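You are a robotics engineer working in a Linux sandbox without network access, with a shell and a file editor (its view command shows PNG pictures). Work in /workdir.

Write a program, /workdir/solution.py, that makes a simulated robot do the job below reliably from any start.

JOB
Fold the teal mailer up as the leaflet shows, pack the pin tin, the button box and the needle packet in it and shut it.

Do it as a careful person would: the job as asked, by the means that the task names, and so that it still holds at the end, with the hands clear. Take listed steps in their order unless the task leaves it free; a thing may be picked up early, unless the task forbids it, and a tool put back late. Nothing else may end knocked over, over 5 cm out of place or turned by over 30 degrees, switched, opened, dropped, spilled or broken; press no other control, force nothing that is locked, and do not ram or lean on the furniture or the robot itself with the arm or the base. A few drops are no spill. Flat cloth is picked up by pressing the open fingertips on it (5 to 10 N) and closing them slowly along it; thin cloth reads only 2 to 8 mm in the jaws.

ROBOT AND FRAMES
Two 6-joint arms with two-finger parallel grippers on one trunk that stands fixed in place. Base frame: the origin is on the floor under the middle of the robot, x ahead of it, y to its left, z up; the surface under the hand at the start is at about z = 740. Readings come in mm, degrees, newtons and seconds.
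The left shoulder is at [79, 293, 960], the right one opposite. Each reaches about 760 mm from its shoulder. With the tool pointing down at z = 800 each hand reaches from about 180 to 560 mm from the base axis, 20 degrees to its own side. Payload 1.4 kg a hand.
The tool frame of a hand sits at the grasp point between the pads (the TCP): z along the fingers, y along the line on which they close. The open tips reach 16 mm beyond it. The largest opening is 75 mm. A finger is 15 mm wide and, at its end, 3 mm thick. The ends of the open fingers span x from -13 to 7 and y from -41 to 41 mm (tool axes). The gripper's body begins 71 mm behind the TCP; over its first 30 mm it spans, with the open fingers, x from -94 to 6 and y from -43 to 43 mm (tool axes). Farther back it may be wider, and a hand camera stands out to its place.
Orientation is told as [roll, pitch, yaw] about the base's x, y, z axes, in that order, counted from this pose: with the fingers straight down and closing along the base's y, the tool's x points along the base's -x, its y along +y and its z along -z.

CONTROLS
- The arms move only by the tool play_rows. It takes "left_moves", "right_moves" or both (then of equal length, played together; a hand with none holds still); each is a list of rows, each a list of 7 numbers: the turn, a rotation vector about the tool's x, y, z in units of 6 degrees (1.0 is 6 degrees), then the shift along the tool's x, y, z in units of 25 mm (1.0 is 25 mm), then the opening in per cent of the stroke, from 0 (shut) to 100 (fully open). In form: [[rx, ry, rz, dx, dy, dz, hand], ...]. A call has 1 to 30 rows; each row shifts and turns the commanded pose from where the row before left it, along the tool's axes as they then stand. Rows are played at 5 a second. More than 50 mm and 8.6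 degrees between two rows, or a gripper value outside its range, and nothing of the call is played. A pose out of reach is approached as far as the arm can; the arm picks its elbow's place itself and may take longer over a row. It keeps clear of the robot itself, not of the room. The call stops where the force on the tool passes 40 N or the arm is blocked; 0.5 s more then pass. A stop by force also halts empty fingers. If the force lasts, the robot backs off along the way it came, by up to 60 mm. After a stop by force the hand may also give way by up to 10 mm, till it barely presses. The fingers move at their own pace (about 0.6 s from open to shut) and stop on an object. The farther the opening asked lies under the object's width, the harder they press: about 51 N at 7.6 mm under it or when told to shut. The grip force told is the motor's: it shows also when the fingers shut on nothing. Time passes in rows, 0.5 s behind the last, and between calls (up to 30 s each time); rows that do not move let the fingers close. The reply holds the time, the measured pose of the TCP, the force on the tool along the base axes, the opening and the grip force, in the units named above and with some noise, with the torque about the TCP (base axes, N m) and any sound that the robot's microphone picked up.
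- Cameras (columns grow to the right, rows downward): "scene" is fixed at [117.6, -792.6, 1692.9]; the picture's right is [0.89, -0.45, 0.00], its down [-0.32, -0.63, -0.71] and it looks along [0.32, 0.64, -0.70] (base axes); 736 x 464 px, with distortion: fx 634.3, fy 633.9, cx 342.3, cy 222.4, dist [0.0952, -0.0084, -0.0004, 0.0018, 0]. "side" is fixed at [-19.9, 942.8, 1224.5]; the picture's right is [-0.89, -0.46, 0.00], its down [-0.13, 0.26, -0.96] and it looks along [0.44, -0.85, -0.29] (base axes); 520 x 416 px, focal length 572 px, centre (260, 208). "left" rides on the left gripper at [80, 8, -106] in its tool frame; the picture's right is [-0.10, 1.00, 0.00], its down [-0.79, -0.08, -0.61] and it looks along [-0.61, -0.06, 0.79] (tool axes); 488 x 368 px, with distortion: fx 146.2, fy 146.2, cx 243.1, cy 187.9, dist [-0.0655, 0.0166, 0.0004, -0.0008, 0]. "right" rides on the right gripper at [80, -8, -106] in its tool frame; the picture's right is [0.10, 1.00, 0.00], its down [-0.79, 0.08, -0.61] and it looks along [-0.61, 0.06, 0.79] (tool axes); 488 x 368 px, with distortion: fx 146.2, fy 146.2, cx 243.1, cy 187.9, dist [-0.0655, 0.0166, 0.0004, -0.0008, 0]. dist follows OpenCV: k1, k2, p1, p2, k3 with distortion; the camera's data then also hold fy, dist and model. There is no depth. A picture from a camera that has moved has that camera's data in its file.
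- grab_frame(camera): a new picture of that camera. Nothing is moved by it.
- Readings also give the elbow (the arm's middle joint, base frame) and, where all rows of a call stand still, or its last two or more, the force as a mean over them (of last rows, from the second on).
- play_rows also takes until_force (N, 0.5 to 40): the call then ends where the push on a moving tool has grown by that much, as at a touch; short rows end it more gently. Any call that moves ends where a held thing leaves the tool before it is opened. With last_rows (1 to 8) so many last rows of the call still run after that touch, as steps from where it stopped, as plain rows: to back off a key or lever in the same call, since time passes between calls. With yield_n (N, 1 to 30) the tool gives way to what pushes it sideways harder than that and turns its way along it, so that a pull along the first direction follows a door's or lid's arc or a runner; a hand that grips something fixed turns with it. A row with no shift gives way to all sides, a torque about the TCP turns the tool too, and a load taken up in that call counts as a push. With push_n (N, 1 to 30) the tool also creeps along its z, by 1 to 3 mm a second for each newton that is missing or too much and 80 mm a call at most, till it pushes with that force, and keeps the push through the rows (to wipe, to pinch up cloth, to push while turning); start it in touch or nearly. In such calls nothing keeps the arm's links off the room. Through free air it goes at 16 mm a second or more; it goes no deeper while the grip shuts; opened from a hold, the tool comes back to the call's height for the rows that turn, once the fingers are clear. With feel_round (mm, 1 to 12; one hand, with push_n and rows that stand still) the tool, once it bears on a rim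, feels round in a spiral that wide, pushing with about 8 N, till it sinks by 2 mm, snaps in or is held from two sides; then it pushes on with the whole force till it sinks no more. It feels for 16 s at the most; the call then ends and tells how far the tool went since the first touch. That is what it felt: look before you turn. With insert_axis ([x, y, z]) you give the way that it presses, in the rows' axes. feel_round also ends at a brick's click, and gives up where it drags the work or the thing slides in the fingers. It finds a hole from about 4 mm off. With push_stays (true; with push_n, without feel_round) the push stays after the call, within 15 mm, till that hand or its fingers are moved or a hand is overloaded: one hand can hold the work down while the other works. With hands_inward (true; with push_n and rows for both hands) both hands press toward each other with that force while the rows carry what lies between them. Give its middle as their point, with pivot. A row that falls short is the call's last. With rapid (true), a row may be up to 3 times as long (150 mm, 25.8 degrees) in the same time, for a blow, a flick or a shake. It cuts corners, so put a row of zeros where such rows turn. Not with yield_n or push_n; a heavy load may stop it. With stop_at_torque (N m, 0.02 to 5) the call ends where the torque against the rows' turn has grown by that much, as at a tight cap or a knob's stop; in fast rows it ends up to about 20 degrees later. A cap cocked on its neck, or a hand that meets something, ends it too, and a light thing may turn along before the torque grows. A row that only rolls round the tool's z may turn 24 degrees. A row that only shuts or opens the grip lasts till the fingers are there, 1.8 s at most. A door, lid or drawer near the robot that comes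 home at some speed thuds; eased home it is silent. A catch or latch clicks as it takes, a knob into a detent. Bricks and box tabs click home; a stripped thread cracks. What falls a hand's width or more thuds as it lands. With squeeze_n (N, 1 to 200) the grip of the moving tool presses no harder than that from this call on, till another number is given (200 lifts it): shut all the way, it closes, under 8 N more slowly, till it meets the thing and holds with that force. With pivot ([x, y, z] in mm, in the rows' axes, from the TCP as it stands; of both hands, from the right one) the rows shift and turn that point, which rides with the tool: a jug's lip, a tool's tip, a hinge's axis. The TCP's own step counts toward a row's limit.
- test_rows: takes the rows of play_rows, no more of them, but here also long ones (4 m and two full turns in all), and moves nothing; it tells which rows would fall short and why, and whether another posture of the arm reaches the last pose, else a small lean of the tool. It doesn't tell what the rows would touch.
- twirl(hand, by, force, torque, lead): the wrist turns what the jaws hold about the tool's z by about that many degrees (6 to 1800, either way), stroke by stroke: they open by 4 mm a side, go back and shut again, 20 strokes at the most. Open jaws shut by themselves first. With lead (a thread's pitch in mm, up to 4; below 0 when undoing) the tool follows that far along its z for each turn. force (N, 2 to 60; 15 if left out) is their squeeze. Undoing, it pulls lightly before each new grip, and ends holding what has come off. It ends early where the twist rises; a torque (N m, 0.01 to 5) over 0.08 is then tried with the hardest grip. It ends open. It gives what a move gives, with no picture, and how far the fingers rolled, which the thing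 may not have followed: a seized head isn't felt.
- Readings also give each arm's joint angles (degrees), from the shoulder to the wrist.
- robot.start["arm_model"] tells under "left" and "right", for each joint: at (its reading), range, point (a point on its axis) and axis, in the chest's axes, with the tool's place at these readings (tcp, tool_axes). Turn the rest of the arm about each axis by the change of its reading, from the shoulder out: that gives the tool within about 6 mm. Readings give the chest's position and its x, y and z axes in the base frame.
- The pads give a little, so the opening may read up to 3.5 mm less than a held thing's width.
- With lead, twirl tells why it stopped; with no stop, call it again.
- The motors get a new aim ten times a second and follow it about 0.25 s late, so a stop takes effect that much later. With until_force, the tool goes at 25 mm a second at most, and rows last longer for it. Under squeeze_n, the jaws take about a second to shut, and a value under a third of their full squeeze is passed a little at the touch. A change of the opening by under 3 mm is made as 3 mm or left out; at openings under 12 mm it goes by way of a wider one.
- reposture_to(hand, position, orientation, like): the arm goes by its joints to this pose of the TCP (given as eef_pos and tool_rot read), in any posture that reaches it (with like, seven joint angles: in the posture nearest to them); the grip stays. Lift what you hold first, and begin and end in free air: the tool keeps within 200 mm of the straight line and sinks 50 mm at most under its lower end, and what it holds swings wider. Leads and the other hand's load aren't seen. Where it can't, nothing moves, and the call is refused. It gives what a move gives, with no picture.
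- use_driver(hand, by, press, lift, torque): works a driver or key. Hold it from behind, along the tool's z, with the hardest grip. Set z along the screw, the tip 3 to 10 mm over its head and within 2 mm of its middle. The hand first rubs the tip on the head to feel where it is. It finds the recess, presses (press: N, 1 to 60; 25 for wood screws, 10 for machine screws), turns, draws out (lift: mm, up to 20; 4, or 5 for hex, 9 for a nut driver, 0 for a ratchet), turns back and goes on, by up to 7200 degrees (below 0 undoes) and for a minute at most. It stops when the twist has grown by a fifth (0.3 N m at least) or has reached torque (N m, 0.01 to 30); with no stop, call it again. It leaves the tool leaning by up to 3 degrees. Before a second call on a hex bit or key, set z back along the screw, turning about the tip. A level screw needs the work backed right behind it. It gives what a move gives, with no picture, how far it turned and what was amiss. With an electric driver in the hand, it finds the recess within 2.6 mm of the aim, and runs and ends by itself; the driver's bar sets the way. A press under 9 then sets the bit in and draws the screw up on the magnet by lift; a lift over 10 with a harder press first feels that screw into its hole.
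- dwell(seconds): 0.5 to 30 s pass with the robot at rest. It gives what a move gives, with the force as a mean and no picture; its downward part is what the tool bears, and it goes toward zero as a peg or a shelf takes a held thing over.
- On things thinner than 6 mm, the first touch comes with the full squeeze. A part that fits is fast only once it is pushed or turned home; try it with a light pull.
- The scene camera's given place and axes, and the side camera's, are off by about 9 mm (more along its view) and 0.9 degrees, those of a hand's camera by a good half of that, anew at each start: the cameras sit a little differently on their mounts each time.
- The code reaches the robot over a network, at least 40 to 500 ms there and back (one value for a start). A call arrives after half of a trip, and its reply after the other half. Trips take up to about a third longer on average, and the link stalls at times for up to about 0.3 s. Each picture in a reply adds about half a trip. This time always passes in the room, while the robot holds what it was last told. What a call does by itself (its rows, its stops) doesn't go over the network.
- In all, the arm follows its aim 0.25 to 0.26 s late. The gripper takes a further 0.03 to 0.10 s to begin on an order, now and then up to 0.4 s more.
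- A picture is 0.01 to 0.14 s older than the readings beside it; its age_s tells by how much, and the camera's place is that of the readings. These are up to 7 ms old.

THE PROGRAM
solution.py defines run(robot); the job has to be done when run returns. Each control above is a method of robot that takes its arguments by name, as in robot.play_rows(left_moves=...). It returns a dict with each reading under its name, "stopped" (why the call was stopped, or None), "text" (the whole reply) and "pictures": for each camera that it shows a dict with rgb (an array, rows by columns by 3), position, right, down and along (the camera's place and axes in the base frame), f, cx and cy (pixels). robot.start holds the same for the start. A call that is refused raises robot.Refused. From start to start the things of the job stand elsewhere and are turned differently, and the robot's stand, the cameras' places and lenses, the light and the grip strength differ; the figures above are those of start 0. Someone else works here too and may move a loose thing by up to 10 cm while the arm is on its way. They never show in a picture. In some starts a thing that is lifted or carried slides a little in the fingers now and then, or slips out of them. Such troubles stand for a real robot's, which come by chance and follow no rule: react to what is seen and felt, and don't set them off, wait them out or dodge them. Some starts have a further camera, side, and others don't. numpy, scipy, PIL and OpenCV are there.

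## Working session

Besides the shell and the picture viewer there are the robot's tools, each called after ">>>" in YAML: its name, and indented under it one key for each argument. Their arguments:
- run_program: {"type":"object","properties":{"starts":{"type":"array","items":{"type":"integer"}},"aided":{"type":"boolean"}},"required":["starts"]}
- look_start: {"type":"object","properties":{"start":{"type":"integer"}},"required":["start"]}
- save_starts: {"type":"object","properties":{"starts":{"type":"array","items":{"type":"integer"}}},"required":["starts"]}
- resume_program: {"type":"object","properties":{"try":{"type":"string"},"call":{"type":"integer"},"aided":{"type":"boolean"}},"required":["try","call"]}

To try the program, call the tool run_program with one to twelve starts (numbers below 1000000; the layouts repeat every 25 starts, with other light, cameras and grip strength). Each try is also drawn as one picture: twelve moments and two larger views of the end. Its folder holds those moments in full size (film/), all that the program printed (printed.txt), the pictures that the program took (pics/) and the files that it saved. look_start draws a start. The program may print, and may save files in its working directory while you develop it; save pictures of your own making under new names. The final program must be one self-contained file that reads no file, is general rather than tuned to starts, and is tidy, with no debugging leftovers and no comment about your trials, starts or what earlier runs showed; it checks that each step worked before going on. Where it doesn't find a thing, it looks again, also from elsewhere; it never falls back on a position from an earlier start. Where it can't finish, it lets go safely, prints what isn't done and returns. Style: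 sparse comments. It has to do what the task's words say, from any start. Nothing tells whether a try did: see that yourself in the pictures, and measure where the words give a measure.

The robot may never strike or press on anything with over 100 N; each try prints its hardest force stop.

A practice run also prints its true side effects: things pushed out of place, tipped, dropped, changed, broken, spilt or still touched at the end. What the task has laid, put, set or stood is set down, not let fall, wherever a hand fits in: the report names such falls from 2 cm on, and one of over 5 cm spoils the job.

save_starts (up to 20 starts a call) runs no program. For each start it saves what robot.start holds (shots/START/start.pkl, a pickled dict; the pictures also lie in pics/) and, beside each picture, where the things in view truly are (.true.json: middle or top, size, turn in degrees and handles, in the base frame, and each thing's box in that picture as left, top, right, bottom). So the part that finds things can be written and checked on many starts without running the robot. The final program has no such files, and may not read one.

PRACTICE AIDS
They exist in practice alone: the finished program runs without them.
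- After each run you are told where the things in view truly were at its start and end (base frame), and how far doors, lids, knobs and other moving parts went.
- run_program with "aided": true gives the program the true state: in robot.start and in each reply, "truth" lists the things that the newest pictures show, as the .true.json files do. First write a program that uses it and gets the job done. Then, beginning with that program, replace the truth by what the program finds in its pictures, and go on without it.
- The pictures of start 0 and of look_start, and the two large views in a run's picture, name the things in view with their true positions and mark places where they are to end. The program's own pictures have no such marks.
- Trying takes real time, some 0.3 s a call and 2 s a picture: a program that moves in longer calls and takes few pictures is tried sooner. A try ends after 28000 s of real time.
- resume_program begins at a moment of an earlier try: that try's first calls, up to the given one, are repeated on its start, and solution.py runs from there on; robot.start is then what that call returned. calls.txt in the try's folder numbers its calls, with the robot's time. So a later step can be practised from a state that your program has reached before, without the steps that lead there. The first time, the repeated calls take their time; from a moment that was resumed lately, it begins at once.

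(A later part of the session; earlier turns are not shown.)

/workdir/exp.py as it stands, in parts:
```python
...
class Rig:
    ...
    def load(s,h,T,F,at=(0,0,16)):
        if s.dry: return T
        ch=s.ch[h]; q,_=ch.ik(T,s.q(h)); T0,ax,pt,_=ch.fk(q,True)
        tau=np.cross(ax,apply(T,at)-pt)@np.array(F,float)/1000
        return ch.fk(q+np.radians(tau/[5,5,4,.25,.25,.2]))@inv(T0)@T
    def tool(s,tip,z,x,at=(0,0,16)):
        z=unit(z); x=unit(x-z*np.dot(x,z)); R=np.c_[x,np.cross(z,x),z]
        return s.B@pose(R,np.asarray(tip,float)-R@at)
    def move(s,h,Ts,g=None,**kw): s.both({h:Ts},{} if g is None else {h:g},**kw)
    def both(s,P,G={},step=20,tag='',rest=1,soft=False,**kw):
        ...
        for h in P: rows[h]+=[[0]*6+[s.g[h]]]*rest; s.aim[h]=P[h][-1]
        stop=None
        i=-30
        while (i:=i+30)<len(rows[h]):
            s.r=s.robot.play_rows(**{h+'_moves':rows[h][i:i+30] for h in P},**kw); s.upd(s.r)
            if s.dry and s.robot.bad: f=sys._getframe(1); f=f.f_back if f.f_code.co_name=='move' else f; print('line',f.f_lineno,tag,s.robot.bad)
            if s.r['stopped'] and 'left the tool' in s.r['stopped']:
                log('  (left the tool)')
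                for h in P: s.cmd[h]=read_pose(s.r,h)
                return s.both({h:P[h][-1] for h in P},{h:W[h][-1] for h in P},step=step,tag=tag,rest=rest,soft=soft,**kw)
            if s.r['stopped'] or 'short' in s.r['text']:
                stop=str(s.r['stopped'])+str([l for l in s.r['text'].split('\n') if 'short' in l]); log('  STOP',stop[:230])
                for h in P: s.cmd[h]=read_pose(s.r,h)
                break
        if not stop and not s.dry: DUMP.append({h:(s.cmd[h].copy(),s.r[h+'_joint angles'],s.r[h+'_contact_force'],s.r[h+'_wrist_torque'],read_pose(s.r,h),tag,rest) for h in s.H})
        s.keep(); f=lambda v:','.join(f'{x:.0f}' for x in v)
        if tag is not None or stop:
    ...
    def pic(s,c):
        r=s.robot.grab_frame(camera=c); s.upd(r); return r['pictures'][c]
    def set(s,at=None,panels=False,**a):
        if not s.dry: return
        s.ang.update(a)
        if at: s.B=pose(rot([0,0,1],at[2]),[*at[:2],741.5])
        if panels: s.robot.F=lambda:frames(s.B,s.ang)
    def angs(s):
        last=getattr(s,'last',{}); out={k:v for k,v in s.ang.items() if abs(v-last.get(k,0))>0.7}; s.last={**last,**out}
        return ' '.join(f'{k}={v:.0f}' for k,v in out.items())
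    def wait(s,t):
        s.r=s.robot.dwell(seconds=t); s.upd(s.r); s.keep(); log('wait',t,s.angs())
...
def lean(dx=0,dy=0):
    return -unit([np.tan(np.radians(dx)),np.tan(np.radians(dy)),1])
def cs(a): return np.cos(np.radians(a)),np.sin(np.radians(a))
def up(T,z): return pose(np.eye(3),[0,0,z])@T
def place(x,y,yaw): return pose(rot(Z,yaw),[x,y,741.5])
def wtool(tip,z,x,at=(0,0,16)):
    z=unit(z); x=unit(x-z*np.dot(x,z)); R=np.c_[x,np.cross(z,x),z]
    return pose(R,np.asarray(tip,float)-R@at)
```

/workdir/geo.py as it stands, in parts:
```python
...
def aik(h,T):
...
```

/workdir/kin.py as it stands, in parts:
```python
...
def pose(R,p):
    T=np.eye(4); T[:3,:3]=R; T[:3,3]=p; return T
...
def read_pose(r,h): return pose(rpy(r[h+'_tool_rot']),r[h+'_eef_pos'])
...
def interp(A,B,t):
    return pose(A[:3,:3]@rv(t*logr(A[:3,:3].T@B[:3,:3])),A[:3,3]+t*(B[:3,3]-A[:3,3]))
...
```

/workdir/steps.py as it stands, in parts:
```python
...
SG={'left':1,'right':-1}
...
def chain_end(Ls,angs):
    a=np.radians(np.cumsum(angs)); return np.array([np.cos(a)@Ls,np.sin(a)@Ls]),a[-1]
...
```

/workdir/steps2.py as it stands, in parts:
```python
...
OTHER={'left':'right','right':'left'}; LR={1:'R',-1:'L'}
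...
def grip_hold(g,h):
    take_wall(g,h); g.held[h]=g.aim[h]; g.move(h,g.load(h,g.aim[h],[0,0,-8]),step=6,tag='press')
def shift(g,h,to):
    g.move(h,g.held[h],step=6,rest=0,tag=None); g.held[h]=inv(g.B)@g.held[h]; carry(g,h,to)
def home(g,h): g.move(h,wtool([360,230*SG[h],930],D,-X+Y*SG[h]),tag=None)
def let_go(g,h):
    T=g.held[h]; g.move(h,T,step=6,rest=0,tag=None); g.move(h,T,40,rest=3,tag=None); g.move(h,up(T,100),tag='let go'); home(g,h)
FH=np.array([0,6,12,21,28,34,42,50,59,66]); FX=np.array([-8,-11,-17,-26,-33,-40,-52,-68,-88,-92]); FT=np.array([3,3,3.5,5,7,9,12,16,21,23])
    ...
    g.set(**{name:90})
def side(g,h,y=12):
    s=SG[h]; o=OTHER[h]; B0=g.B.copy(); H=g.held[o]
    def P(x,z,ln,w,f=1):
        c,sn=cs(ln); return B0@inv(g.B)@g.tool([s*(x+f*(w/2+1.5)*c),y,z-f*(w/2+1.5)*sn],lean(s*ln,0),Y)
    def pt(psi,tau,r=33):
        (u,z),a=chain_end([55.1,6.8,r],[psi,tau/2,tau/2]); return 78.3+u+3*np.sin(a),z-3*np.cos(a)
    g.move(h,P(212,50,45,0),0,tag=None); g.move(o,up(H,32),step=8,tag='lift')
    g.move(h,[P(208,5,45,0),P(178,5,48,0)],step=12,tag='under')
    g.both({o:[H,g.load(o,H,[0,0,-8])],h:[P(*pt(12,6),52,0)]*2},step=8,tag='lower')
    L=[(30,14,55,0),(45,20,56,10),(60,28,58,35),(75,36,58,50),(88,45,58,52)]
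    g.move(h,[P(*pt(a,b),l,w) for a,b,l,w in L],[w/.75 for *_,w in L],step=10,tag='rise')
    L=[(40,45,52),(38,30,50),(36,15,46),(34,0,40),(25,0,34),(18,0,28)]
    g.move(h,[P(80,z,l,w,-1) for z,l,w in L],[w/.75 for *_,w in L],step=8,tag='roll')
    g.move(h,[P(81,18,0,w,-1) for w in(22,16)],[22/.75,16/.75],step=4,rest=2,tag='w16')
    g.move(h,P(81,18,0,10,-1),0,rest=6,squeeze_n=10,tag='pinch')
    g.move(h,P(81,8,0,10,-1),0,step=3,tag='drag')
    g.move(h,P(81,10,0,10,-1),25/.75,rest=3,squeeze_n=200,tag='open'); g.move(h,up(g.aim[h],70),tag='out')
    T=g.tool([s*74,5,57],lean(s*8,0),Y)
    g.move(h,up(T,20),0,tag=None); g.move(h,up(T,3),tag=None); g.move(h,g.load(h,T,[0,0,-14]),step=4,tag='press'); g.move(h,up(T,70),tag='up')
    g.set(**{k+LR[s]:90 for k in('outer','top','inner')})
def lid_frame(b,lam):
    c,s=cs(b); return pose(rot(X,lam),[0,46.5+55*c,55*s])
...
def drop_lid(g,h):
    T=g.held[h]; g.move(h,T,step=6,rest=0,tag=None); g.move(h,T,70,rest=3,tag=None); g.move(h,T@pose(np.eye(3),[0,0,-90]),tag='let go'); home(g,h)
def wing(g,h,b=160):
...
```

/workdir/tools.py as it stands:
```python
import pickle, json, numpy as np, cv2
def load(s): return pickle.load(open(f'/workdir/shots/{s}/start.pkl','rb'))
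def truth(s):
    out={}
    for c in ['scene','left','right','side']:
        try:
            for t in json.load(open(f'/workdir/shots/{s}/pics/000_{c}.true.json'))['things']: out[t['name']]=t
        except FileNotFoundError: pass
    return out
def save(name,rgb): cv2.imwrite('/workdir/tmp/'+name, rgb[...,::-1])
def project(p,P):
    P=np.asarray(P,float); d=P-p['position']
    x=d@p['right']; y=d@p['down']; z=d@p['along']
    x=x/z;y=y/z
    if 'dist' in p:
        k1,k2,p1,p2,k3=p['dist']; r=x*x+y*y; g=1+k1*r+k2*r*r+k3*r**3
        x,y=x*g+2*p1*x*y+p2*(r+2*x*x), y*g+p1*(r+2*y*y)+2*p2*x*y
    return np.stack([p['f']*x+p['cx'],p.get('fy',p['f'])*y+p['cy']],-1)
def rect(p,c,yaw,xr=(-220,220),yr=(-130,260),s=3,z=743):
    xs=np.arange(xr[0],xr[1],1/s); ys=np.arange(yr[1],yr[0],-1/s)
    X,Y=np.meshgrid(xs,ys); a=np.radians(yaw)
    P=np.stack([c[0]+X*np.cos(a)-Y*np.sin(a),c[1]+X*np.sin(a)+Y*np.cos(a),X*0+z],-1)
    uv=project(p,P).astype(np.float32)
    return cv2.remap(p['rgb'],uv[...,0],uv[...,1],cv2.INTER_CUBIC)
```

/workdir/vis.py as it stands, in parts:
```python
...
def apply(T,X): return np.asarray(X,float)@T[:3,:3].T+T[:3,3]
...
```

```bash
cd /workdir
python3 - <<'E'
s=open('steps2.py').read()
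a=s.index('def side('); b=s.index('def lid_frame(')
s=s[:a]+'''def square(g,h,b0=76):
    s=SG[h]
    def P(b,dz=0):
        return g.tool(np.array([75*s,46.5,dz])+rot(X,b-90)@[0,-24,24],rot(X,(b-84)*.5)@lean(s*10,0),Y)
    g.move(h,P(b0,100),40,tag=None); g.move(h,P(b0),step=12,tag='astride'); g.move(h,P(b0),0,rest=4,tag='grip')
    g.move(h,[P(85),g.load(h,P(92),g.B[:3,:3]@[0,-2,-2])],step=6,rest=4,tag='square')
    g.move(h,P(88),35,rest=3,tag='open'); g.move(h,P(88,90),tag='up')
def side(g,h,y=8):
    s=SG[h]; o=OTHER[h]; B0=g.B.copy(); H=g.held[o]
    def P(x,z,ln,w,f=1,y=y):
        c,sn=cs(ln); return B0@inv(g.B)@g.tool([s*(x+f*(w/2+1.5)*c),y,z-f*(w/2+1.5)*sn],lean(s*ln,0),Y)
    def pt(psi,tau,r=33):
        (u,z),a=chain_end([55.1,6.8,r],[psi,tau/2,tau/2]); return 78.3+u+3*np.sin(a),z-3*np.cos(a)
    g.move(h,P(212,50,45,0,y=-15),0,tag=None); g.move(o,up(H,40),step=8,tag='lift')
    g.move(h,[P(210,6,45,0,y=-15),P(176,6,48,0,y=-15)],step=12,tag='under')
    g.both({o:[H,g.load(o,H,[0,0,-8])],h:[P(*pt(12,6),52,0,y=-10)]*2},step=8,tag='lower')
    L=[(30,14,55,0),(45,20,56,10),(60,28,58,35),(75,36,58,50),(88,45,58,52)]
    g.move(h,[P(*pt(a,b),l,w,y=np.interp(a,[12,60],[-10,y])) for a,b,l,w in L],[w/.75 for *_,w in L],step=10,tag='rise')
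    L=[(40,45,52),(38,30,50),(36,15,46),(34,0,40),(30,0,34),(26,0,28)]
    g.move(h,[P(80,z,l,w,-1) for z,l,w in L],[w/.75 for *_,w in L],step=8,tag='roll')
    for z,w in((22,20),(17,15),(12,12),(7,12)): g.move(h,P(80,z,0,w,-1),w/.75,step=3,rest=2,tag=f'w{w}')
    g.move(h,P(80,10,0,10,-1),25/.75,rest=3,tag='open'); g.move(h,up(g.aim[h],70),tag='out')
    T=g.tool([s*74,5,57],lean(s*8,0),Y)
    g.move(h,up(T,20),0,tag=None); g.move(h,up(T,3),tag=None); g.move(h,g.load(h,T,[0,0,-14]),step=4,tag='press'); g.move(h,up(T,70),tag='up')
    g.set(**{k+LR[s]:90 for k in('outer','top','inner')})
'''+s[b:]
open('steps2.py','w').write(s)
E
cat > solution.py <<'E'
import sys; sys.path.insert(0,'/workdir')
from steps2 import *
START=16
@guarded
def run(robot):
    g=Rig(robot,START); g.set(at=(406,-31,90),back=76,lid=-38,front=90,bearL=90,bearR=90,fearL=94,fearR=92,panels=True)
    if g.dry: home(g,'left'); grip_hold(g,'right')
    square(g,'left'); g.set(back=84)
    side(g,'left'); home(g,'left'); let_go(g,'right'); grip_hold(g,'left')
    side(g,'right'); g.pic('right'); home(g,'right')
E
python3 dry.py 16; grep -n " 31[3-9]\.[0-9] s" runs/047_start16/calls.txt
```

```text
line 5 grip [r-front 0 finger@0]
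line 7 press [r-front 0 finger@0]
line 34 grip [l-bearR 0 finger@0]
line 35 square [l-bearR 0 finger@0]
line 43 lift [r-front 0 finger@0]
line 44 under [l-innerR 1 finger@0]
line 45 lower [r-front 0 finger@0]
line 49 roll [l-bearR 2 finger@6]
line 50 w20 [l-fearR 1 finger@21] [l-bearR 0 finger@0]
line 50 w15 [l-fearR 1 finger@28] [l-bearR 1 finger@6]
line 50 w12 [l-front 1 finger@42] [l-fearR 2 finger@34] [l-bearR 1 finger@12]
line 50 w12 [l-front 1 finger@42] [l-fearR 2 finger@42] [l-bearR 2 finger@28]
line 51 open [l-front 1 finger@42]
line 12 None [r-front 0 finger@0]
line 5 grip [l-front 0 finger@0]
line 7 press [l-front 0 finger@0]
line 43 lift [l-front 0 finger@0]
line 44 under [r-innerL 1 finger@0]
line 45 lower [l-front 0 finger@0]
line 49 roll [r-bearL 2 finger@6]
line 50 w20 [r-fearL 2 finger@21] [r-bearL 0 finger@6]
line 50 w15 [r-fearL 2 finger@34] [r-bearL 1 finger@21]
line 50 w12 [r-front 1 finger@42] [r-fearL 2 finger@34] [r-bearL 1 finger@0]
line 50 w12 [r-front 1 finger@42] [r-fearL 2 finger@42] [r-bearL 2 finger@0]
line 51 open [r-front 1 finger@42]
118:118 315.0 s play_rows
119:119 318.3 s play_rows
```

```bash
cd /workdir; sed -i 's/def side(g,h,y=8)/def side(g,h,y=18)/; s/(12,12),(7,12)/(13,12),(9,12)/' steps2.py; python3 dry.py 16 | grep -v "finger@"
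```

```text
(no output)
```

>>> resume_program:
  try: "047_start16"
  call: 118
  aided: true

```text
start 16: the program ran to its end; ended at 425 s after 50 calls; force stops 0; side effects: parcel front is still touched; picture: runs/048_start16/film.png
truly, at the start (base frame, mm): teal mailer middle [381.0, -85.0, 741.0], turned -96.0 degrees; pin tin middle [453.0, 193.0, 748.0], turned 127.0 degrees; teal mailer inside top [385.0, -85.0, 743.0], turned -96.0 degrees; button box middle [558.0, 167.0, 748.0], turned -42.0 degrees; needle packet middle [563.0, 77.0, 748.0], turned 71.0 degrees; teal mailer front wall middle [308.0, -77.0, 741.0], turned to -0.0 degrees (shut 90.0, open 0.0); teal mailer left front ear middle [319.0, 17.0, 741.0], turned to -0.0 degrees (shut 90.0, open 0.0); teal mailer right front ear middle [299.0, -172.0, 741.0], turned to -0.0 degrees (shut 90.0, open 0.0); teal mailer left outer wall middle [392.0, 21.0, 741.0], turned to -0.0 degrees (shut 90.0, open 0.0); teal mailer right outer wall middle [370.0, -190.0, 741.0], turned to -0.0 degrees (shut 90.0, open 0.0); teal mailer back wall middle [455.0, -92.0, 741.0], turned to -0.0 degrees (shut 90.0, open 0.0); teal mailer left wall top middle [395.0, 52.0, 741.0], turned to -0.0 degrees (shut 90.0, open 0.0); teal mailer right wall top middle [367.0, -221.0, 741.0], turned to -0.0 degrees (shut 90.0, open 0.0); teal mailer left back ear middle [463.0, 2.0, 741.0], turned to 0.0 degrees (shut 90.0, open 0.0); teal mailer right back ear middle [444.0, -186.0, 741.0], turned to 0.0 degrees (shut 90.0, open 0.0); teal mailer left inner wall middle [398.0, 81.0, 741.0], turned to -0.0 degrees (shut 90.0, open 0.0)
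truly, at the end (base frame, mm): teal mailer middle [410.0, -24.0, 742.0], turned 91.0 degrees; pin tin middle [453.0, 193.0, 748.0], turned 127.0 degrees; teal mailer inside top [406.0, -24.0, 743.0], turned 91.0 degrees; button box middle [558.0, 167.0, 748.0], turned -42.0 degrees; needle packet middle [563.0, 77.0, 748.0], turned 71.0 degrees; teal mailer right front ear middle [435.0, 52.0, 767.0], turned to 89.3 degrees (shut 90.0, open 0.0); teal mailer front wall middle [457.0, -23.0, 769.0], turned to 89.9 degrees (shut 90.0, open 0.0); teal mailer right inner wall middle [408.0, 69.0, 800.0], turned to 60.9 degrees (shut 90.0, open 0.0); teal mailer right outer wall middle [408.0, 74.0, 761.0], turned to 45.2 degrees (shut 90.0, open 0.0); teal mailer right back ear middle [377.0, 52.0, 771.0], turned to 86.7 degrees (shut 90.0, open 0.0); teal mailer right wall top middle [408.0, 93.0, 784.0], turned to 46.6 degrees (shut 90.0, open 0.0); teal mailer back wall middle [358.0, -25.0, 769.0], turned to 78.9 degrees (shut 90.0, open 0.0); teal mailer left front ear middle [438.0, -98.0, 767.0], turned to 90.7 degrees (shut 90.0, open 0.0); teal mailer left back ear middle [380.0, -100.0, 771.0], turned to 86.5 degrees (shut 90.0, open 0.0); teal mailer left inner wall middle [412.0, -118.0, 804.0], turned to 54.2 degrees (shut 90.0, open 0.0); teal mailer left outer wall middle [412.0, -121.0, 762.0], turned to 46.9 degrees (shut 90.0, open 0.0)
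truly, parts that move: teal mailer front wall turns from 90 (shut) to 0 (open) degrees: -0 at the start, -0 to 90.8 on the way, 89.9 at the end; teal mailer left front ear turns from 90 (shut) to 0 (open) degrees: -0 at the start, -0 to 94.5 on the way, 90.7 at the end; teal mailer right front ear turns from 90 (shut) to 0 (open) degrees: -0 at the start, -6.2 to 155.3 on the way, 89.3 at the end; teal mailer left outer wall turns from 90 (shut) to 0 (open) degrees: -0 at the start, -0 to 90.6 on the way, 46.9 at the end; teal mailer right outer wall turns from 90 (shut) to 0 (open) degrees: -0 at the start, -0 to 90.5 on the way, 45.2 at the end; teal mailer back wall turns from 90 (shut) to 0 (open) degrees: -0 at the start, -0 to 91.7 on the way, 78.9 at the end; teal mailer left wall top turns from 90 (shut) to 0 (open) degrees: -0 at the start, -0 to 79 on the way, 43.2 at the end; teal mailer right wall top turns from 90 (shut) to 0 (open) degrees: -0 at the start, -0.2 to 86.8 on the way, 46.6 at the end
```

```bash
cd /workdir; ./lg 1 110
```

```text
== 048_start16 168 424.4 s pl
state from dir/runs/047_start16/state.pkl
321 astride l 75,29,29 d -0,3,1 F -1,0,2 w30.0/0 front=90 lid=-39 fearR=92 back=74 fearL=94 bearL=86 bearR=89 405,-33,91,0
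323 grip l 73,29,29 d 2,2,1 F -2,-1,6 w4.2/59 front=89 bearR=86 404,-32,90,0
326 square l 74,12,21 d 3,14,6 F -3,3,10 w3.9/60 back=82 403,-32,89,0
327 open l 75,23,25 d 1,4,-1 F -1,-2,0 w25.9/0 
329 up l 75,23,115 d -0,3,-4 F 1,-0,-1 w25.9/0 
334 lift r -28,-45,70 d -1,1,-1 F -0,1,-1 w2.5/60 front=67 back=82 outerR=1 410,-35,91,22
337 under l 183,-15,5 d 2,3,-2 F 3,-0,0 front=69 409,-39,91,21
340 lower r -36,-41,19 d 6,-4,11 F -4,-1,12 w2.5/60 l 178,-14,19 d 3,1,-5 F 1,-2,-1 front=89 back=80 outerR=8 topR=7 innerR=6 405,-38,91,0
344 rise l 79,17,64 d -1,2,0 F 3,-0,2 w52.5/0 outerR=90 topR=12 bearR=91 innerR=10 
347 roll l 71,18,26 d -3,2,3 F -1,-1,3 w27.8/0 outerR=90 topR=87 bearR=89 innerR=59 
349 w20 l 75,17,22 d -4,3,3 F -1,-2,6 w18.3/3 back=82 innerR=77 
 (left the tool)
352 w15 l 76,18,17 d -2,1,1 F -0,1,0 w15.2/0 fearR=89 topR=73 innerR=99 406,-36,91,0
354 w12 l 78,20,13 d -1,1,2 F 0,1,3 w12.3/0 topR=70 innerR=107 406,-37,90,0
356 w12 l 78,20,9 d -2,0,3 F -0,0,1 w12.3/0 
357 open l 79,20,10 d -1,1,1 F -1,-1,0 w25.4/0 
359 out l 78,20,80 d 0,1,-3 F -0,-1,-0 w25.4/0 406,-36,90,0
363 press l 83,4,44 d -6,2,10 F 1,1,14 innerR=106 
365 up l 74,5,127 d 1,-1,-1 F -1,-0,-1 
374 let go r -35,-43,130 d 2,-3,10 F 1,0,-2 w29.5/0 front=85 outerL=1 bearR=87 innerR=61 411,-28,91,0
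383 astride l 30,-47,30 d 0,-1,1 F 0,1,1 w34.1/0 outerR=46 topR=48 innerR=64 
385 grip l 30,-45,30 d -1,-1,1 F -0,1,1 w2.5/60 front=90 back=80 outerR=45 topR=47 innerR=61 413,-28,91,0
387 press l 43,-35,17 d -11,-10,12 F 2,2,11 w2.5/60 
392 lift l 28,-43,70 d 1,0,-3 F -0,-1,-2 w2.5/60 front=69 414,-26,91,21
394 under r -184,-12,5 d 2,-4,3 F -1,3,1 front=71 outerL=3 413,-21,92,19
397 lower l 36,-38,17 d -7,-7,11 F 5,1,12 w2.5/60 r -178,-13,19 d 2,-6,1 F -3,0,-1 front=90 outerL=10 innerL=8 topL=8 410,-22,91,0
401 rise r -77,15,64 d 3,-3,9 F -2,-2,-1 w52.5/0 bearL=91 outerL=91 innerL=10 topL=12 410,-23,91,0
405 roll r -70,15,26 d 5,-4,14 F -0,-1,4 w28.3/1 innerL=52 topL=77 
406 w20 r -74,15,22 d 4,-3,13 F -1,-0,5 w18.6/1 bearL=90 innerL=77 topL=78 
408 w15 r -76,15,17 d 4,-2,13 F -2,1,5 w14.2/5 fearL=91 bearL=89 outerL=89 innerL=90 topL=79 
410 w12 r -78,15,13 d 5,-2,16 F -1,-2,13 w12.7/12 bearL=90 outerL=90 innerL=97 topL=74 
412 w12 r -78,15,9 d 5,-2,19 F -1,-2,18 w12.7/12 
414 open r -79,15,10 d 7,-3,12 F 1,1,1 w24.8/1 bearL=89 outerL=88 innerL=88 topL=72 
415 out r -79,15,80 d 3,-2,6 F -1,-0,-1 w24.7/0 bearL=87 outerL=51 innerL=54 topL=43 
420 press r -81,3,45 d 7,-2,12 F -2,2,2 outerL=45 innerL=68 topL=53 
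422 up r -73,5,127 d 1,-3,8 F -1,2,-0 innerL=54 topL=43 410,-24,91,0
```

```bash
cd /workdir
python3 - <<'E'
s=open('exp.py').read()
s=s.replace("for h in P: s.cmd[h]=read_pose(s.r,h)","for h in s.H: s.cmd[h]=read_pose(s.r,h)")
open('exp.py','w').write(s)
s=open('steps2.py').read()
a=s.index("    for z,w in((22,20)"); b=s.index('def lid_frame(')
s=s[:a]+'''    lock(g,h,y)
def lock(g,h,y=18,w=9):
    s=SG[h]
    def P(z): return g.tool([s*75,y,z],D,Y)
    g.move(h,P(16),28/.75,step=4,rest=0,tag='down')
    g.move(h,[P(16)]*4,[22/.75,17/.75,13/.75,w/.75],rest=3,tag='close')
    g.move(h,P(8),step=3,rest=1,tag='drag')
    g.move(h,P(12),25/.75,rest=3,tag='open'); g.move(h,up(g.aim[h],70),tag='out')
    T=g.tool([s*74,5,57],lean(s*8,0),Y)
    g.move(h,up(T,20),0,tag=None); g.move(h,up(T,3),tag=None); g.move(h,g.load(h,T,[0,0,-14]),step=4,tag='press'); g.move(h,up(T,70),tag='up')
    g.set(**{k+LR[s]:90 for k in('outer','top','inner')})
'''+s[b:]
open('steps2.py','w').write(s)
E
cat > solution.py <<'E'
import sys; sys.path.insert(0,'/workdir')
from steps2 import *
START=16
@guarded
def run(robot):
    g=Rig(robot,START); g.set(at=(406,-31,90),back=84,lid=-38,front=90,bearL=90,bearR=90,fearL=94,fearR=92,panels=True)
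    if g.dry: home(g,'left'); grip_hold(g,'right')
    lock(g,'left'); home(g,'left'); let_go(g,'right'); grip_hold(g,'left')
    side(g,'right'); g.pic('right'); home(g,'right')
E
python3 dry.py 16 | grep -v "finger@"; grep -n " 34[6-9]\.[0-9] s" runs/048_start16/calls.txt
```

```text
130:130 347.4 s play_rows
131:131 348.9 s play_rows
```

>>> resume_program:
  try: "048_start16"
  call: 130
  aided: true

```text
start 16: the program ran to its end; ended at 423 s after 37 calls; force stops 0; side effects: parcel front is still touched; picture: runs/049_start16/film.png
truly, at the start (base frame, mm): teal mailer middle [381.0, -85.0, 741.0], turned -96.0 degrees; pin tin middle [453.0, 193.0, 748.0], turned 127.0 degrees; teal mailer inside top [385.0, -85.0, 743.0], turned -96.0 degrees; button box middle [558.0, 167.0, 748.0], turned -42.0 degrees; needle packet middle [563.0, 77.0, 748.0], turned 71.0 degrees; teal mailer front wall middle [308.0, -77.0, 741.0], turned to -0.0 degrees (shut 90.0, open 0.0); teal mailer left front ear middle [319.0, 17.0, 741.0], turned to -0.0 degrees (shut 90.0, open 0.0); teal mailer right front ear middle [299.0, -172.0, 741.0], turned to -0.0 degrees (shut 90.0, open 0.0); teal mailer left outer wall middle [392.0, 21.0, 741.0], turned to -0.0 degrees (shut 90.0, open 0.0); teal mailer right outer wall middle [370.0, -190.0, 741.0], turned to -0.0 degrees (shut 90.0, open 0.0); teal mailer back wall middle [455.0, -92.0, 741.0], turned to -0.0 degrees (shut 90.0, open 0.0); teal mailer left wall top middle [395.0, 52.0, 741.0], turned to -0.0 degrees (shut 90.0, open 0.0); teal mailer right wall top middle [367.0, -221.0, 741.0], turned to -0.0 degrees (shut 90.0, open 0.0); teal mailer left back ear middle [463.0,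 2.0, 741.0], turned to 0.0 degrees (shut 90.0, open 0.0); teal mailer right back ear middle [444.0, -186.0, 741.0], turned to 0.0 degrees (shut 90.0, open 0.0); teal mailer left inner wall middle [398.0, 81.0, 741.0], turned to -0.0 degrees (shut 90.0, open 0.0)
truly, at the end (base frame, mm): teal mailer middle [403.0, -36.0, 741.0], turned 90.0 degrees; pin tin middle [453.0, 193.0, 748.0], turned 127.0 degrees; teal mailer inside top [399.0, -36.0, 743.0], turned 90.0 degrees; button box middle [558.0, 167.0, 748.0], turned -42.0 degrees; needle packet middle [563.0, 77.0, 748.0], turned 71.0 degrees; teal mailer right front ear middle [430.0, 39.0, 767.0], turned to 89.4 degrees (shut 90.0, open 0.0); teal mailer front wall middle [449.0, -36.0, 769.0], turned to 89.9 degrees (shut 90.0, open 0.0); teal mailer right inner wall middle [403.0, 35.0, 770.0], turned to 92.3 degrees (shut 90.0, open 0.0); teal mailer right wall top middle [403.0, 39.0, 797.0], turned to 87.0 degrees (shut 90.0, open 0.0); teal mailer right outer wall middle [403.0, 43.0, 769.0], turned to 89.5 degrees (shut 90.0, open 0.0); teal mailer right back ear middle [376.0, 39.0, 768.0], turned to 89.4 degrees (shut 90.0, open 0.0); teal mailer back wall middle [356.0, -36.0, 769.0], turned to 89.3 degrees (shut 90.0, open 0.0); teal mailer left front ear middle [429.0, -111.0, 767.0], turned to 89.4 degrees (shut 90.0, open 0.0); teal mailer left inner wall middle [402.0, -107.0, 771.0], turned to 98.7 degrees (shut 90.0, open 0.0); teal mailer left wall top middle [402.0, -111.0, 797.0], turned to 80.4 degrees (shut 90.0, open 0.0); teal mailer left outer wall middle [402.0, -115.0, 769.0], turned to 89.6 degrees (shut 90.0, open 0.0)
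truly, parts that move: teal mailer front wall turns from 90 (shut) to 0 (open) degrees: -0 at the start, -0 to 90.1 on the way, 89.9 at the end; teal mailer left front ear turns from 90 (shut) to 0 (open) degrees: -0 at the start, -0 to 94.4 on the way, 89.4 at the end; teal mailer right front ear turns from 90 (shut) to 0 (open) degrees: -0 at the start, -0 to 92.3 on the way, 89.4 at the end; teal mailer left outer wall turns from 90 (shut) to 0 (open) degrees: -0 at the start, -0 to 90.5 on the way, 89.6 at the end; teal mailer right outer wall turns from 90 (shut) to 0 (open) degrees: -0 at the start, -0 to 90.5 on the way, 89.5 at the end; teal mailer back wall turns from 90 (shut) to 0 (open) degrees: -0 at the start, -0 to 89.3 on the way, 89.3 at the end; teal mailer left wall top turns from 90 (shut) to 0 (open) degrees: -0 at the start, -0 to 99.3 on the way, 80.4 at the end; teal mailer right wall top turns from 90 (shut) to 0 (open) degrees: -0 at the start, -0.2 to 88.1 on the way, 87 at the end
```

```bash
cd /workdir; ./lg 1 110
```

```text
== 049_start16 167 422.8 s pl
state from dir/runs/048_start16/state.pkl
349 down l 75,18,16 d -5,2,2 F -1,-1,2 w27.7/0 front=89 lid=-39 fearR=92 back=81 fearL=94 outerR=90 bearL=86 topR=88 bearR=89 innerR=68 405,-38,91,0
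 (left the tool)
353 close l 74,18,16 d 2,2,0 F 2,2,0 w9.5/1 fearR=89 topR=71 innerR=109 405,-37,91,0
355 drag l 75,18,8 d 0,2,1 F 1,2,0 w9.4/4 topR=76 innerR=104 
356 open l 75,18,12 d -1,1,-2 F -0,-0,-0 w25.4/0 innerR=103 
358 out l 75,18,82 d -1,1,-2 F -0,-0,-1 w25.4/0 
362 press l 83,4,44 d -9,2,10 F -0,-0,13 ['heard: click'] back=84 topR=85 innerR=94 
364 up l 74,5,127 d -0,-1,0 F 1,1,-0 back=88 topR=87 innerR=92 
372 let go r -26,-49,130 d -1,1,-4 F 1,-1,-2 w29.5/0 406,-36,90,0
382 astride l 30,-46,30 d -1,0,2 F -0,1,0 w34.1/0 
384 grip l 30,-48,30 d -1,1,1 F 1,2,1 w2.5/60 405,-36,90,0
386 press l 43,-38,17 d -12,-7,12 F -1,-1,12 w2.5/60 front=90 
391 lift l 30,-46,70 d -0,-1,-3 F 0,0,-2 w2.5/60 406,-36,90,0
393 under r -177,-14,5 d -2,1,-1 F 1,0,2 406,-36,90,1
396 lower l 43,-40,17 d -12,-6,11 F 0,1,12 w2.5/60 r -172,-12,19 d -2,1,-5 F -0,-1,-2 outerL=11 innerL=6 topL=7 403,-36,90,0
400 rise r -72,14,64 d -4,1,-3 F -4,-1,-0 w52.8/0 bearL=90 outerL=90 innerL=12 topL=17 402,-36,89,0
404 roll r -66,14,26 d -1,1,2 F 1,-0,3 w28.3/1 innerL=43 topL=99 402,-35,89,0
406 down r -74,18,16 d 4,0,-1 F 1,0,2 w28.3/1 fearL=93 innerL=58 402,-36,89,0
 (left the tool)
409 close r -75,19,16 d 0,0,-1 F 1,-1,1 w9.4/4 fearL=89 bearL=89 innerL=109 topL=71 403,-36,89,0
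411 drag r -75,17,8 d -1,1,4 F -1,2,8 w9.4/4 ['heard: click'] outerL=90 innerL=100 topL=80 402,-36,89,0
412 open r -75,19,12 d -1,1,0 F -0,-1,0 w25.4/0 back=89 innerL=99 403,-36,89,0
414 out r -75,19,82 d -1,-0,-3 F 1,-1,-1 w25.4/0 
418 press r -81,4,46 d 4,2,8 F -0,-2,15 403,-36,90,0
420 up r -74,6,127 d -1,-1,-2 F -1,-0,-1 
```

```bash
cd /workdir
cat > tmp/e3.py <<'E'
import sys; sys.path.insert(0,'/workdir')
from geo import *
from exp import lean,wtool,X,Y,Z,D,cs,place
import itertools
def lidf(lid): return pose(rot(X,90+lid),[0,46.5,55.1])
def wingT(B,s,lid,a,l,r=28,y=50):
    L=B@lidf(lid); c,sn=cs(a); e=np.array([s*c,0,sn]); cl,sl=cs(l)
    return L@wtool(np.array([67*s,y,0])+r*e,-(Y*cl+e*sl),-e)
for at in((410,-30,90),(440,-30,90),(380,-60,180),(380,-60,135),(350,-30,-90)):
  B=place(*at)
  for s in(1,-1):
    for h in SG:
        best=[]
        for l0,l1,lid0,lid1 in itertools.product((0,15,30),(10,25),(-30,),(-30,-15,0)):
            m=[aik(h,wingT(B,s,np.interp(a,[0,155],[lid0,lid1]),a,np.interp(a,[0,155],[l0,l1]))@pose(np.eye(3),[0,0,-d]))[1] for a,d in((0,50),(0,0),(50,0),(100,0),(155,0),(95,50))]
            m=np.array(m); best.append((round(m.min()),'j%d'%(m.min(0).argmin()+1),int(m.min(1).argmin()),l0,l1,lid1))
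        print(at,s,h,sorted(best)[::-1][:2])
E
python3 tmp/e3.py
```

```text
(410, -30, 90) 1 left [(4, 'j6', 1, 30, 25, -30), (4, 'j6', 1, 30, 10, -15)]
(410, -30, 90) 1 right [(19, 'j6', 4, 0, 25, -30), (14, 'j6', 4, 0, 10, -15)]
(410, -30, 90) -1 left [(8, 'j6', 4, 0, 10, -15), (6, 'j6', 4, 0, 10, -30)]
(410, -30, 90) -1 right [(16, 'j6', 1, 30, 25, -30), (16, 'j6', 1, 30, 10, -15)]
(440, -30, 90) 1 left [(7, 'j6', 1, 30, 25, -30), (7, 'j6', 1, 30, 10, -15)]
(440, -30, 90) 1 right [(22, 'j6', 4, 0, 25, -30), (17, 'j6', 4, 0, 10, -15)]
(440, -30, 90) -1 left [(9, 'j6', 4, 0, 10, -30), (-16, 'j3', 2, 0, 10, -15)]
(440, -30, 90) -1 right [(18, 'j6', 1, 30, 10, -30), (17, 'j4', 5, 30, 25, -30)]
(380, -60, 180) 1 left [(-49, 'j6', 2, 30, 10, 0), (-50, 'j6', 2, 30, 25, 0)]
(380, -60, 180) 1 right [(-9, 'j6', 1, 30, 25, 0), (-9, 'j6', 1, 30, 25, -15)]
(380, -60, 180) -1 left [(-233, 'j3', 0, 0, 25, 0), (-233, 'j3', 0, 0, 25, -15)]
(380, -60, 180) -1 right [(6, 'j6', 4, 0, 25, 0), (2, 'j6', 4, 0, 25, -15)]
(380, -60, 135) 1 left [(-29, 'j6', 1, 0, 10, 0), (-30, 'j6', 2, 0, 10, -15)]
(380, -60, 135) 1 right [(38, 'j3', 1, 15, 10, -30), (37, 'j4', 5, 30, 10, -30)]
(380, -60, 135) -1 left [(-161, 'j3', 0, 0, 25, 0), (-161, 'j3', 0, 0, 25, -15)]
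(380, -60, 135) -1 right [(40, 'j3', 4, 15, 10, -30), (40, 'j3', 4, 0, 10, -30)]
(350, -30, -90) 1 left [(-187, 'j3', 0, 0, 25, 0), (-187, 'j3', 0, 0, 25, -15)]
(350, -30, -90) 1 right [(-41, 'j6', 2, 0, 25, -30), (-41, 'j6', 2, 0, 10, -30)]
(350, -30, -90) -1 left [(-49, 'j6', 2, 0, 10, -15), (-50, 'j6', 2, 0, 25, -15)]
(350, -30, -90) -1 right [(-149, 'j3', 0, 0, 25, 0), (-149, 'j3', 0, 0, 25, -15)]
```

```bash
cd /workdir; python3 - <<'E'
s=open('steps2.py').read()
a=s.index("def lid_frame(")
s=s[:a]+'''def lidf(lid): return pose(rot(X,90+lid),[0,46.5,55.1])
def wing(g,h,s,lid0,lid1=-25,b=160,l0=12,l1=22):
    def P(a,back=0,r=29,y=50,t=None):
        t=a/b if t is None else t; L=g.B@lidf(lid0+(lid1-lid0)*t); c,sn=cs(a); e=np.array([s*c,0,sn]); cl,sl=cs(l0+(l1-l0)*t)
        return L@wtool(np.array([67*s,y,0])+r*e,-(Y*cl+e*sl),-e)@pose(np.eye(3),[0,0,-back])
    g.move(h,up(P(0,50),50),55,tag=None); g.move(h,[P(0,50),P(0)],step=14,tag='astride'); g.move(h,P(0),0,rest=4,tag='grip')
    if g.dry and hasattr(g.robot,'F'): del g.robot.F
    g.move(h,[P(a) for a in(20,40,60,80,100)],step=12,tag='roll'); g.move(h,[P(a) for a in(120,140,b)],step=10,tag='over'); g.wait(8)
    g.move(h,[P(a,t=1) for a in(140,120,100)],step=12,tag='back'); g.move(h,P(100,t=1),30,rest=3,tag='open')
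    g.set(lid=lid1,panels=True,**{'wing'+LR[s]:95})
    g.move(h,[P(100,45,t=1),up(P(100,60,t=1),50)],tag='off')
'''
open('steps2.py','w').write(s)
E
cat > solution.py <<'E'
import sys; sys.path.insert(0,'/workdir')
from steps2 import *
START=16
@guarded
def run(robot):
    g=Rig(robot,START); g.set(at=(403,-36,90),back=90,lid=-39,front=90,panels=True,**{k+s:90 for k in('bear','fear','outer','top','inner') for s in 'LR'})
    if g.dry: home(g,'right'); grip_hold(g,'left')
    shift(g,'left',(400,-60,135))
    wing(g,'right',-1,g.ang['lid']); g.pic('right')
    wing(g,'right',1,g.ang['lid']); g.pic('right'); home(g,'right'); g.pic('scene'); log(g.ang)
E
python3 dry.py 16; tail -2 runs/049_start16/calls.txt
```

```text
line 5 grip [l-front 0 finger@0]
line 7 press [l-front 0 finger@0]
line 9 None [l-front 0 finger@0]
line 149 carry [l-front 0 finger@0] [l-wingR -2 cam]
line 150 press [l-front 0 finger@0]
line 66 grip [r-wingL 0 finger@0]
line 68 over [arms 3 rail/finger]
line 69 back [arms -1 j5/j5]
line 66 grip [r-wingR 0 finger@0]
line 68 roll [arms -36 j5/rail]
line 68 over [arms -35 j5/rail]
line 69 back [arms -39 j5/rail]
line 69 open [arms -39 j5/rail]
line 71 off [arms -39 j5/finger]
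166 420.4 s grab_frame
167 422.8 s play_rows
```

```bash
cd /workdir; cat > tmp/e4.py <<'E'
exec(open('/workdir/tmp/e3.py').read().split('for at in')[0])
def holder(B,s,x,ln): return B@wtool([s*x,-46.5,0],D,s*X,(0,0,0))@pose(rot(Y,-ln),[0,0,-30])@pose(np.eye(3),[0,0,-16])
out=[]
for yaw,(hx,hl),l0,l1,lid1 in itertools.product((90,105,120,135),((30,38),(40,50)),(10,25),(12,25),(-25,-40)):
    B=place(410,-40,yaw); s=-1; H=holder(B,1,hx,hl); HS=arm('left',H,2); m=[];gp=[]
    for a,d in((0,50),(0,0),(50,0),(100,0),(130,0),(160,0),(100,60)):
        t=1 if d==60 else a/160; T=wingT(B,s,-39+(lid1+39)*t,a,l0+(l1-l0)*t)@pose(np.eye(3),[0,0,-d])
        m.append(aik('right',T)[1].min()); gp.append(gap(arm('right',T,5),HS)[0])
    out.append((round(min(min(m),min(gp),aik('left',H)[1].min())),round(min(m)),round(min(gp)),yaw,hx,hl,l0,l1,lid1))
for o in sorted(out)[::-1][:10]: print(o)
E
python3 tmp/e4.py
```

```text
(38, 38, 46, 120, 40, 50, 25, 12, -40)
(33, 38, 33, 120, 30, 38, 25, 12, -40)
(33, 33, 51, 135, 40, 50, 10, 12, -40)
(33, 33, 51, 120, 40, 50, 10, 12, -40)
(33, 33, 46, 135, 40, 50, 25, 12, -40)
(33, 33, 38, 135, 30, 38, 10, 12, -40)
(33, 33, 38, 120, 30, 38, 10, 12, -40)
(33, 33, 33, 135, 30, 38, 25, 12, -40)
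(32, 38, 32, 135, 40, 50, 10, 25, -40)
(32, 33, 32, 120, 40, 50, 10, 25, -40)
```

```bash
cd /workdir; python3 - <<'E'
s=open('steps2.py').read()
s=s.replace("def wing(g,h,s,lid0,lid1=-25,b=160,l0=12,l1=22):","def wing(g,h,s,lid0,lid1=-39,b=160,l0=20,l1=20):")
s+='''def tuck(g,h,lid0,lid1=-105,b=160,l=25,d=30):
    s=SG[h]; cl,sl=cs(l)
    def P(lid,a,back=0):
        L=g.B@lidf(lid)@pose(rot(X,a),[0,89.8,0]); return L@wtool([10*s,d,0],-(Y*cl+s*X*sl),s*X)@pose(np.eye(3),[0,0,-back])
    g.move(h,up(P(lid0,0,45),30),50,tag=None); g.move(h,[P(lid0,0,45),P(lid0,0)],step=14,tag='astride'); g.move(h,P(lid0,0),0,rest=4,tag='grip')
    if g.dry and hasattr(g.robot,'F'): del g.robot.F
    Q=lambda t:P(lid0+(lid1-lid0)*t,b*t)
    g.move(h,[Q(t) for t in np.linspace(.1,.7,7)],step=12,tag='roll'); g.move(h,[Q(t) for t in(.8,.9,1)],step=10,tag='over'); g.wait(8)
    g.move(h,[P(-95,140),P(-75,115),P(-55,98),P(-45,96)],step=12,tag='back'); g.move(h,P(-45,96),30,rest=3,tag='open')
    g.set(lid=-45,tuck=96,panels=True); g.move(h,[P(-45,96,40),up(P(-45,96,50),50)],tag='off')
def wedge(g,h,e,tilt,w,u,l=20,x=0):
    s=SG[h]; L=lidf(90-e); c,sn=cs(tilt); z=np.array([0,sn,-c]); n=np.array([0,c,sn]); cl,sl=cs(l)
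    p=apply(L,[x,89.8-u,-1.5]) if e<=90 else apply(L,[x,89.8,0])+2*n+u*z
    return g.tool(p-n*w/2,z*cl-s*X*sl,s*X)
def shut(g,h,e0,w=32):
    o=OTHER[h]
    if g.dry and hasattr(g.robot,'F'): del g.robot.F
    T=wedge(g,h,e0+6,0,72,20); g.move(h,up(T,70),96,tag=None); g.move(h,T,step=14,tag='astride')
    g.move(h,[wedge(g,h,e,0,72,22) for e in np.linspace(e0,80,6)],step=12,tag='sweep'); g.pic(h); log('   ',g.angs())
    let_go(g,o)
    g.move(h,[wedge(g,h,e,t,72,25) for e,t in((70,0),(60,0),(50,5),(42,13))],step=10,tag='sweep'); g.pic(h); log('   ',g.angs())
    g.move(h,[wedge(g,h,42,13,v,25) for v in(55,40,w)],[v/.75 for v in(55,40,w)],step=8,rest=2,tag='bend'); g.pic(h); log('   ',g.angs())
    g.move(h,[wedge(g,h,e,55-e,w,25) for e in(35,28,20)],step=6,tag='enter'); g.pic(h); log('   ',g.angs())
    g.move(h,[wedge(g,h,20,t,v,25) for t,v in((30,45),(20,55))],[60,73],step=8,tag='open'); g.pic(h); log('   ',g.angs())
    g.move(h,[wedge(g,h,e,t,55,22) for e,t in((12,10),(5,0),(0,0))],step=6,tag='down'); g.pic(h); log('   ',g.angs())
    g.move(h,g.load(h,g.aim[h],[0,0,-10]),step=4,rest=3,tag='press'); g.pic(h); log('   ',g.angs())
    g.move(h,up(g.aim[h],90),step=10,tag='up'); g.pic(h); log('   ',g.angs())
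'''
s=s.replace("g.move(h,up(T,100),tag='let go'); home(g,h)","g.move(h,T@pose(np.eye(3),[0,0,-90]),tag='let go'); home(g,h)")
open('steps2.py','w').write(s)
E
cat > solution.py <<'E'
import sys; sys.path.insert(0,'/workdir')
from steps2 import *
START=16
@guarded
def run(robot):
    g=Rig(robot,START); g.set(at=(403,-36,90),back=90,lid=-39,front=90,panels=True,**{k+s:90 for k in('bear','fear','outer','top','inner') for s in 'LR'})
    if g.dry: home(g,'right'); grip_hold(g,'left')
    shift(g,'left',(410,-40,120))
    wing(g,'right',-1,g.ang['lid']); g.pic('right'); home(g,'right'); let_go(g,'left'); grip_hold(g,'right'); shift(g,'right',(410,-20,60))
    wing(g,'left',1,g.ang['lid']); g.pic('left'); home(g,'left'); shift(g,'right',(400,-20,130))
    tuck(g,'left',g.ang['lid']); g.pic('left'); g.pic('scene'); log(g.ang)
    shut(g,'left',90-g.ang['lid']); home(g,'left'); g.wait(5); g.pic('scene'); log(g.ang)
E
python3 dry.py 16 | grep -v "^line [0-9]* [a-zA-Z]* \[.-[a-zA-Z]* 0 finger@0\]$"
```

```text
line 149 carry [l-front 0 finger@0] [l-topR 1 finger@34] [l-innerR 0 finger@34] [l-fearR 2 finger@34]
line 5 None [right ik 3 j4]
line 149 carry [r-front 0 finger@0] [r-topL 2 finger@42] [r-innerL 2 finger@34] [r-wingL 0 rail]
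line 76 None [arms -17 rail/upper]
line 76 astride [arms -37 j5/upper]
line 76 grip [arms -37 j5/upper] [l-tuck 0 finger@0]
line 79 roll [arms -32 j5/upper]
line 79 over [arms -19 j5/rail]
line 80 back [arms -5 j5/rail]
line 80 open [arms 4 finger/rail]
line 81 off [arms 4 finger/rail]
line 89 None [arms -10 rail/fore]
line 89 astride [arms -26 j5/fore]
line 90 sweep [arms -24 j5/fore]
line 12 None [arms 1 finger/rail]
line 12 None [arms 1 finger/rail]
line 12 let go [arms 1 finger/rail] [right ik -21 j3]
line 10 None [arms 2 rail/rail] [right ik -4 j4]
```

```bash
cd /workdir; cat > tmp/e5.py <<'E'
exec(open('/workdir/tmp/e3.py').read().split('for at in')[0])
def holders():
    for s,ln in itertools.product((1,-1),(30,48)):
        yield ('F',s,ln),wtool([s*35,-46.5,0],D,s*X,(0,0,0))@pose(rot(Y,-ln),[0,0,-30])@pose(np.eye(3),[0,0,-16])
    for s,ln in itertools.product((1,-1),(15,35,50)):
        yield ('S',s,ln),wtool([s*75,-15,30],lean(0,-ln),-Y)
    for s in (1,-1): yield ('S2',s,0),wtool([s*75,10,30],lean(0,0),Y)
def tuckT(s,l,lid,a,back=0,d=30):
    cl,sl=cs(l); L=lidf(lid)@pose(rot(X,a),[0,89.8,0]); return L@wtool([10*s,d,0],-(Y*cl+s*X*sl),s*X)@pose(np.eye(3),[0,0,-back])
def wedgeT(s,l,e,tilt,w,u):
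    L=lidf(90-e); c,sn=cs(tilt); z=np.array([0,sn,-c]); n=np.array([0,c,sn]); cl,sl=cs(l)
    p=apply(L,[0,89.8-u,-1.5]) if e<=90 else apply(L,[0,89.8,0])+2*n+u*z
    return wtool(p-n*w/2,z*cl-s*X*sl,s*X)
out=[]
for yaw,x,y in itertools.product(range(0,360,20),(370,430),(-90,-20,50)):
  B=place(x,y,yaw)
  for h in SG:
    o='left' if h=='right' else 'right'
    for s,l in itertools.product((1,-1),(10,30)):
        W=[(tuckT(s,l,*v),5) for v in((-39,0,50),(-60,60),(-85,110),(-105,160),(-45,96,50))]+[(wedgeT(s,l,135,0,72,-30),72),(wedgeT(s,l,80,0,72,22),72)]
        m=min(aik(h,B@T)[1].min() for T in [t for t,_ in W]+[wedgeT(s,l,20,35,32,25)])
        if m<10: continue
        A=None
        for name,H in holders():
            mh=min(aik(o,B@H)[1].min(),aik(o,B@H@pose(np.eye(3),[0,0,-60]))[1].min())
            if mh<8: continue
            A=A or [arm(h,B@T,w)[::2] for T,w in W]; HS=arm(o,B@H,3)[::2]
            gp=min(gap(a,HS)[0] for a in A)
            out.append((round(min(m,mh,gp)),round(m),round(mh),round(gp),yaw,x,y,h,s,l,name))
for o in sorted(out)[::-1][:25]: print(o)
E
time python3 tmp/e5.py
```

```text
(22, 34, 29, 22, 320, 370, -20, 'left', -1, 30, ('S', 1, 50))
(22, 33, 27, 22, 220, 370, 50, 'right', 1, 30, ('S', -1, 50))
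(22, 32, 57, 22, 200, 430, -90, 'right', 1, 30, ('S', -1, 50))
(22, 32, 41, 22, 320, 430, -90, 'left', -1, 30, ('S', 1, 50))
(22, 32, 26, 22, 320, 370, -90, 'left', -1, 30, ('S', 1, 50))
(22, 30, 56, 22, 200, 370, -90, 'right', 1, 30, ('S', -1, 50))
(22, 30, 54, 22, 340, 430, 50, 'left', -1, 30, ('S', 1, 50))
(22, 29, 52, 22, 200, 430, -20, 'right', 1, 30, ('S', -1, 50))
(22, 29, 51, 22, 340, 370, 50, 'left', -1, 30, ('S', 1, 50))
(22, 29, 32, 22, 220, 370, -20, 'right', 1, 30, ('S', -1, 50))
(22, 28, 49, 22, 200, 370, -20, 'right', 1, 30, ('S', -1, 50))
(22, 28, 41, 22, 220, 430, 50, 'right', 1, 30, ('S', -1, 50))
(22, 25, 43, 22, 320, 430, -20, 'left', -1, 30, ('S', 1, 50))
(22, 24, 36, 22, 320, 370, 50, 'left', -1, 30, ('S', 1, 50))
(20, 20, 47, 22, 340, 370, -20, 'left', -1, 30, ('S', 1, 50))
(18, 18, 46, 22, 220, 430, -20, 'right', 1, 30, ('S', -1, 50))
(17, 27, 48, 17, 340, 430, -20, 'left', -1, 30, ('S', 1, 50))
(16, 16, 42, 22, 220, 370, -90, 'right', 1, 30, ('S', -1, 50))
(13, 13, 49, 22, 320, 430, 50, 'left', -1, 30, ('S', 1, 50))
(12, 20, 62, 12, 340, 370, -20, 'left', -1, 30, ('S', 1, 35))
(12, 12, 59, 13, 200, 370, 50, 'right', 1, 30, ('S', -1, 35))
(12, 12, 46, 19, 200, 370, 50, 'right', 1, 30, ('S', -1, 50))
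(11, 23, 18, 11, 60, 370, -90, 'right', -1, 30, ('F', 1, 48))
(10, 30, 10, 12, 120, 370, -20, 'left', 1, 30, ('F', -1, 48))
(10, 29, 17, 10, 60, 370, -20, 'right', -1, 30, ('F', 1, 48))
real	0m3.209s
user	0m3.026s
sys	0m0.369s
```

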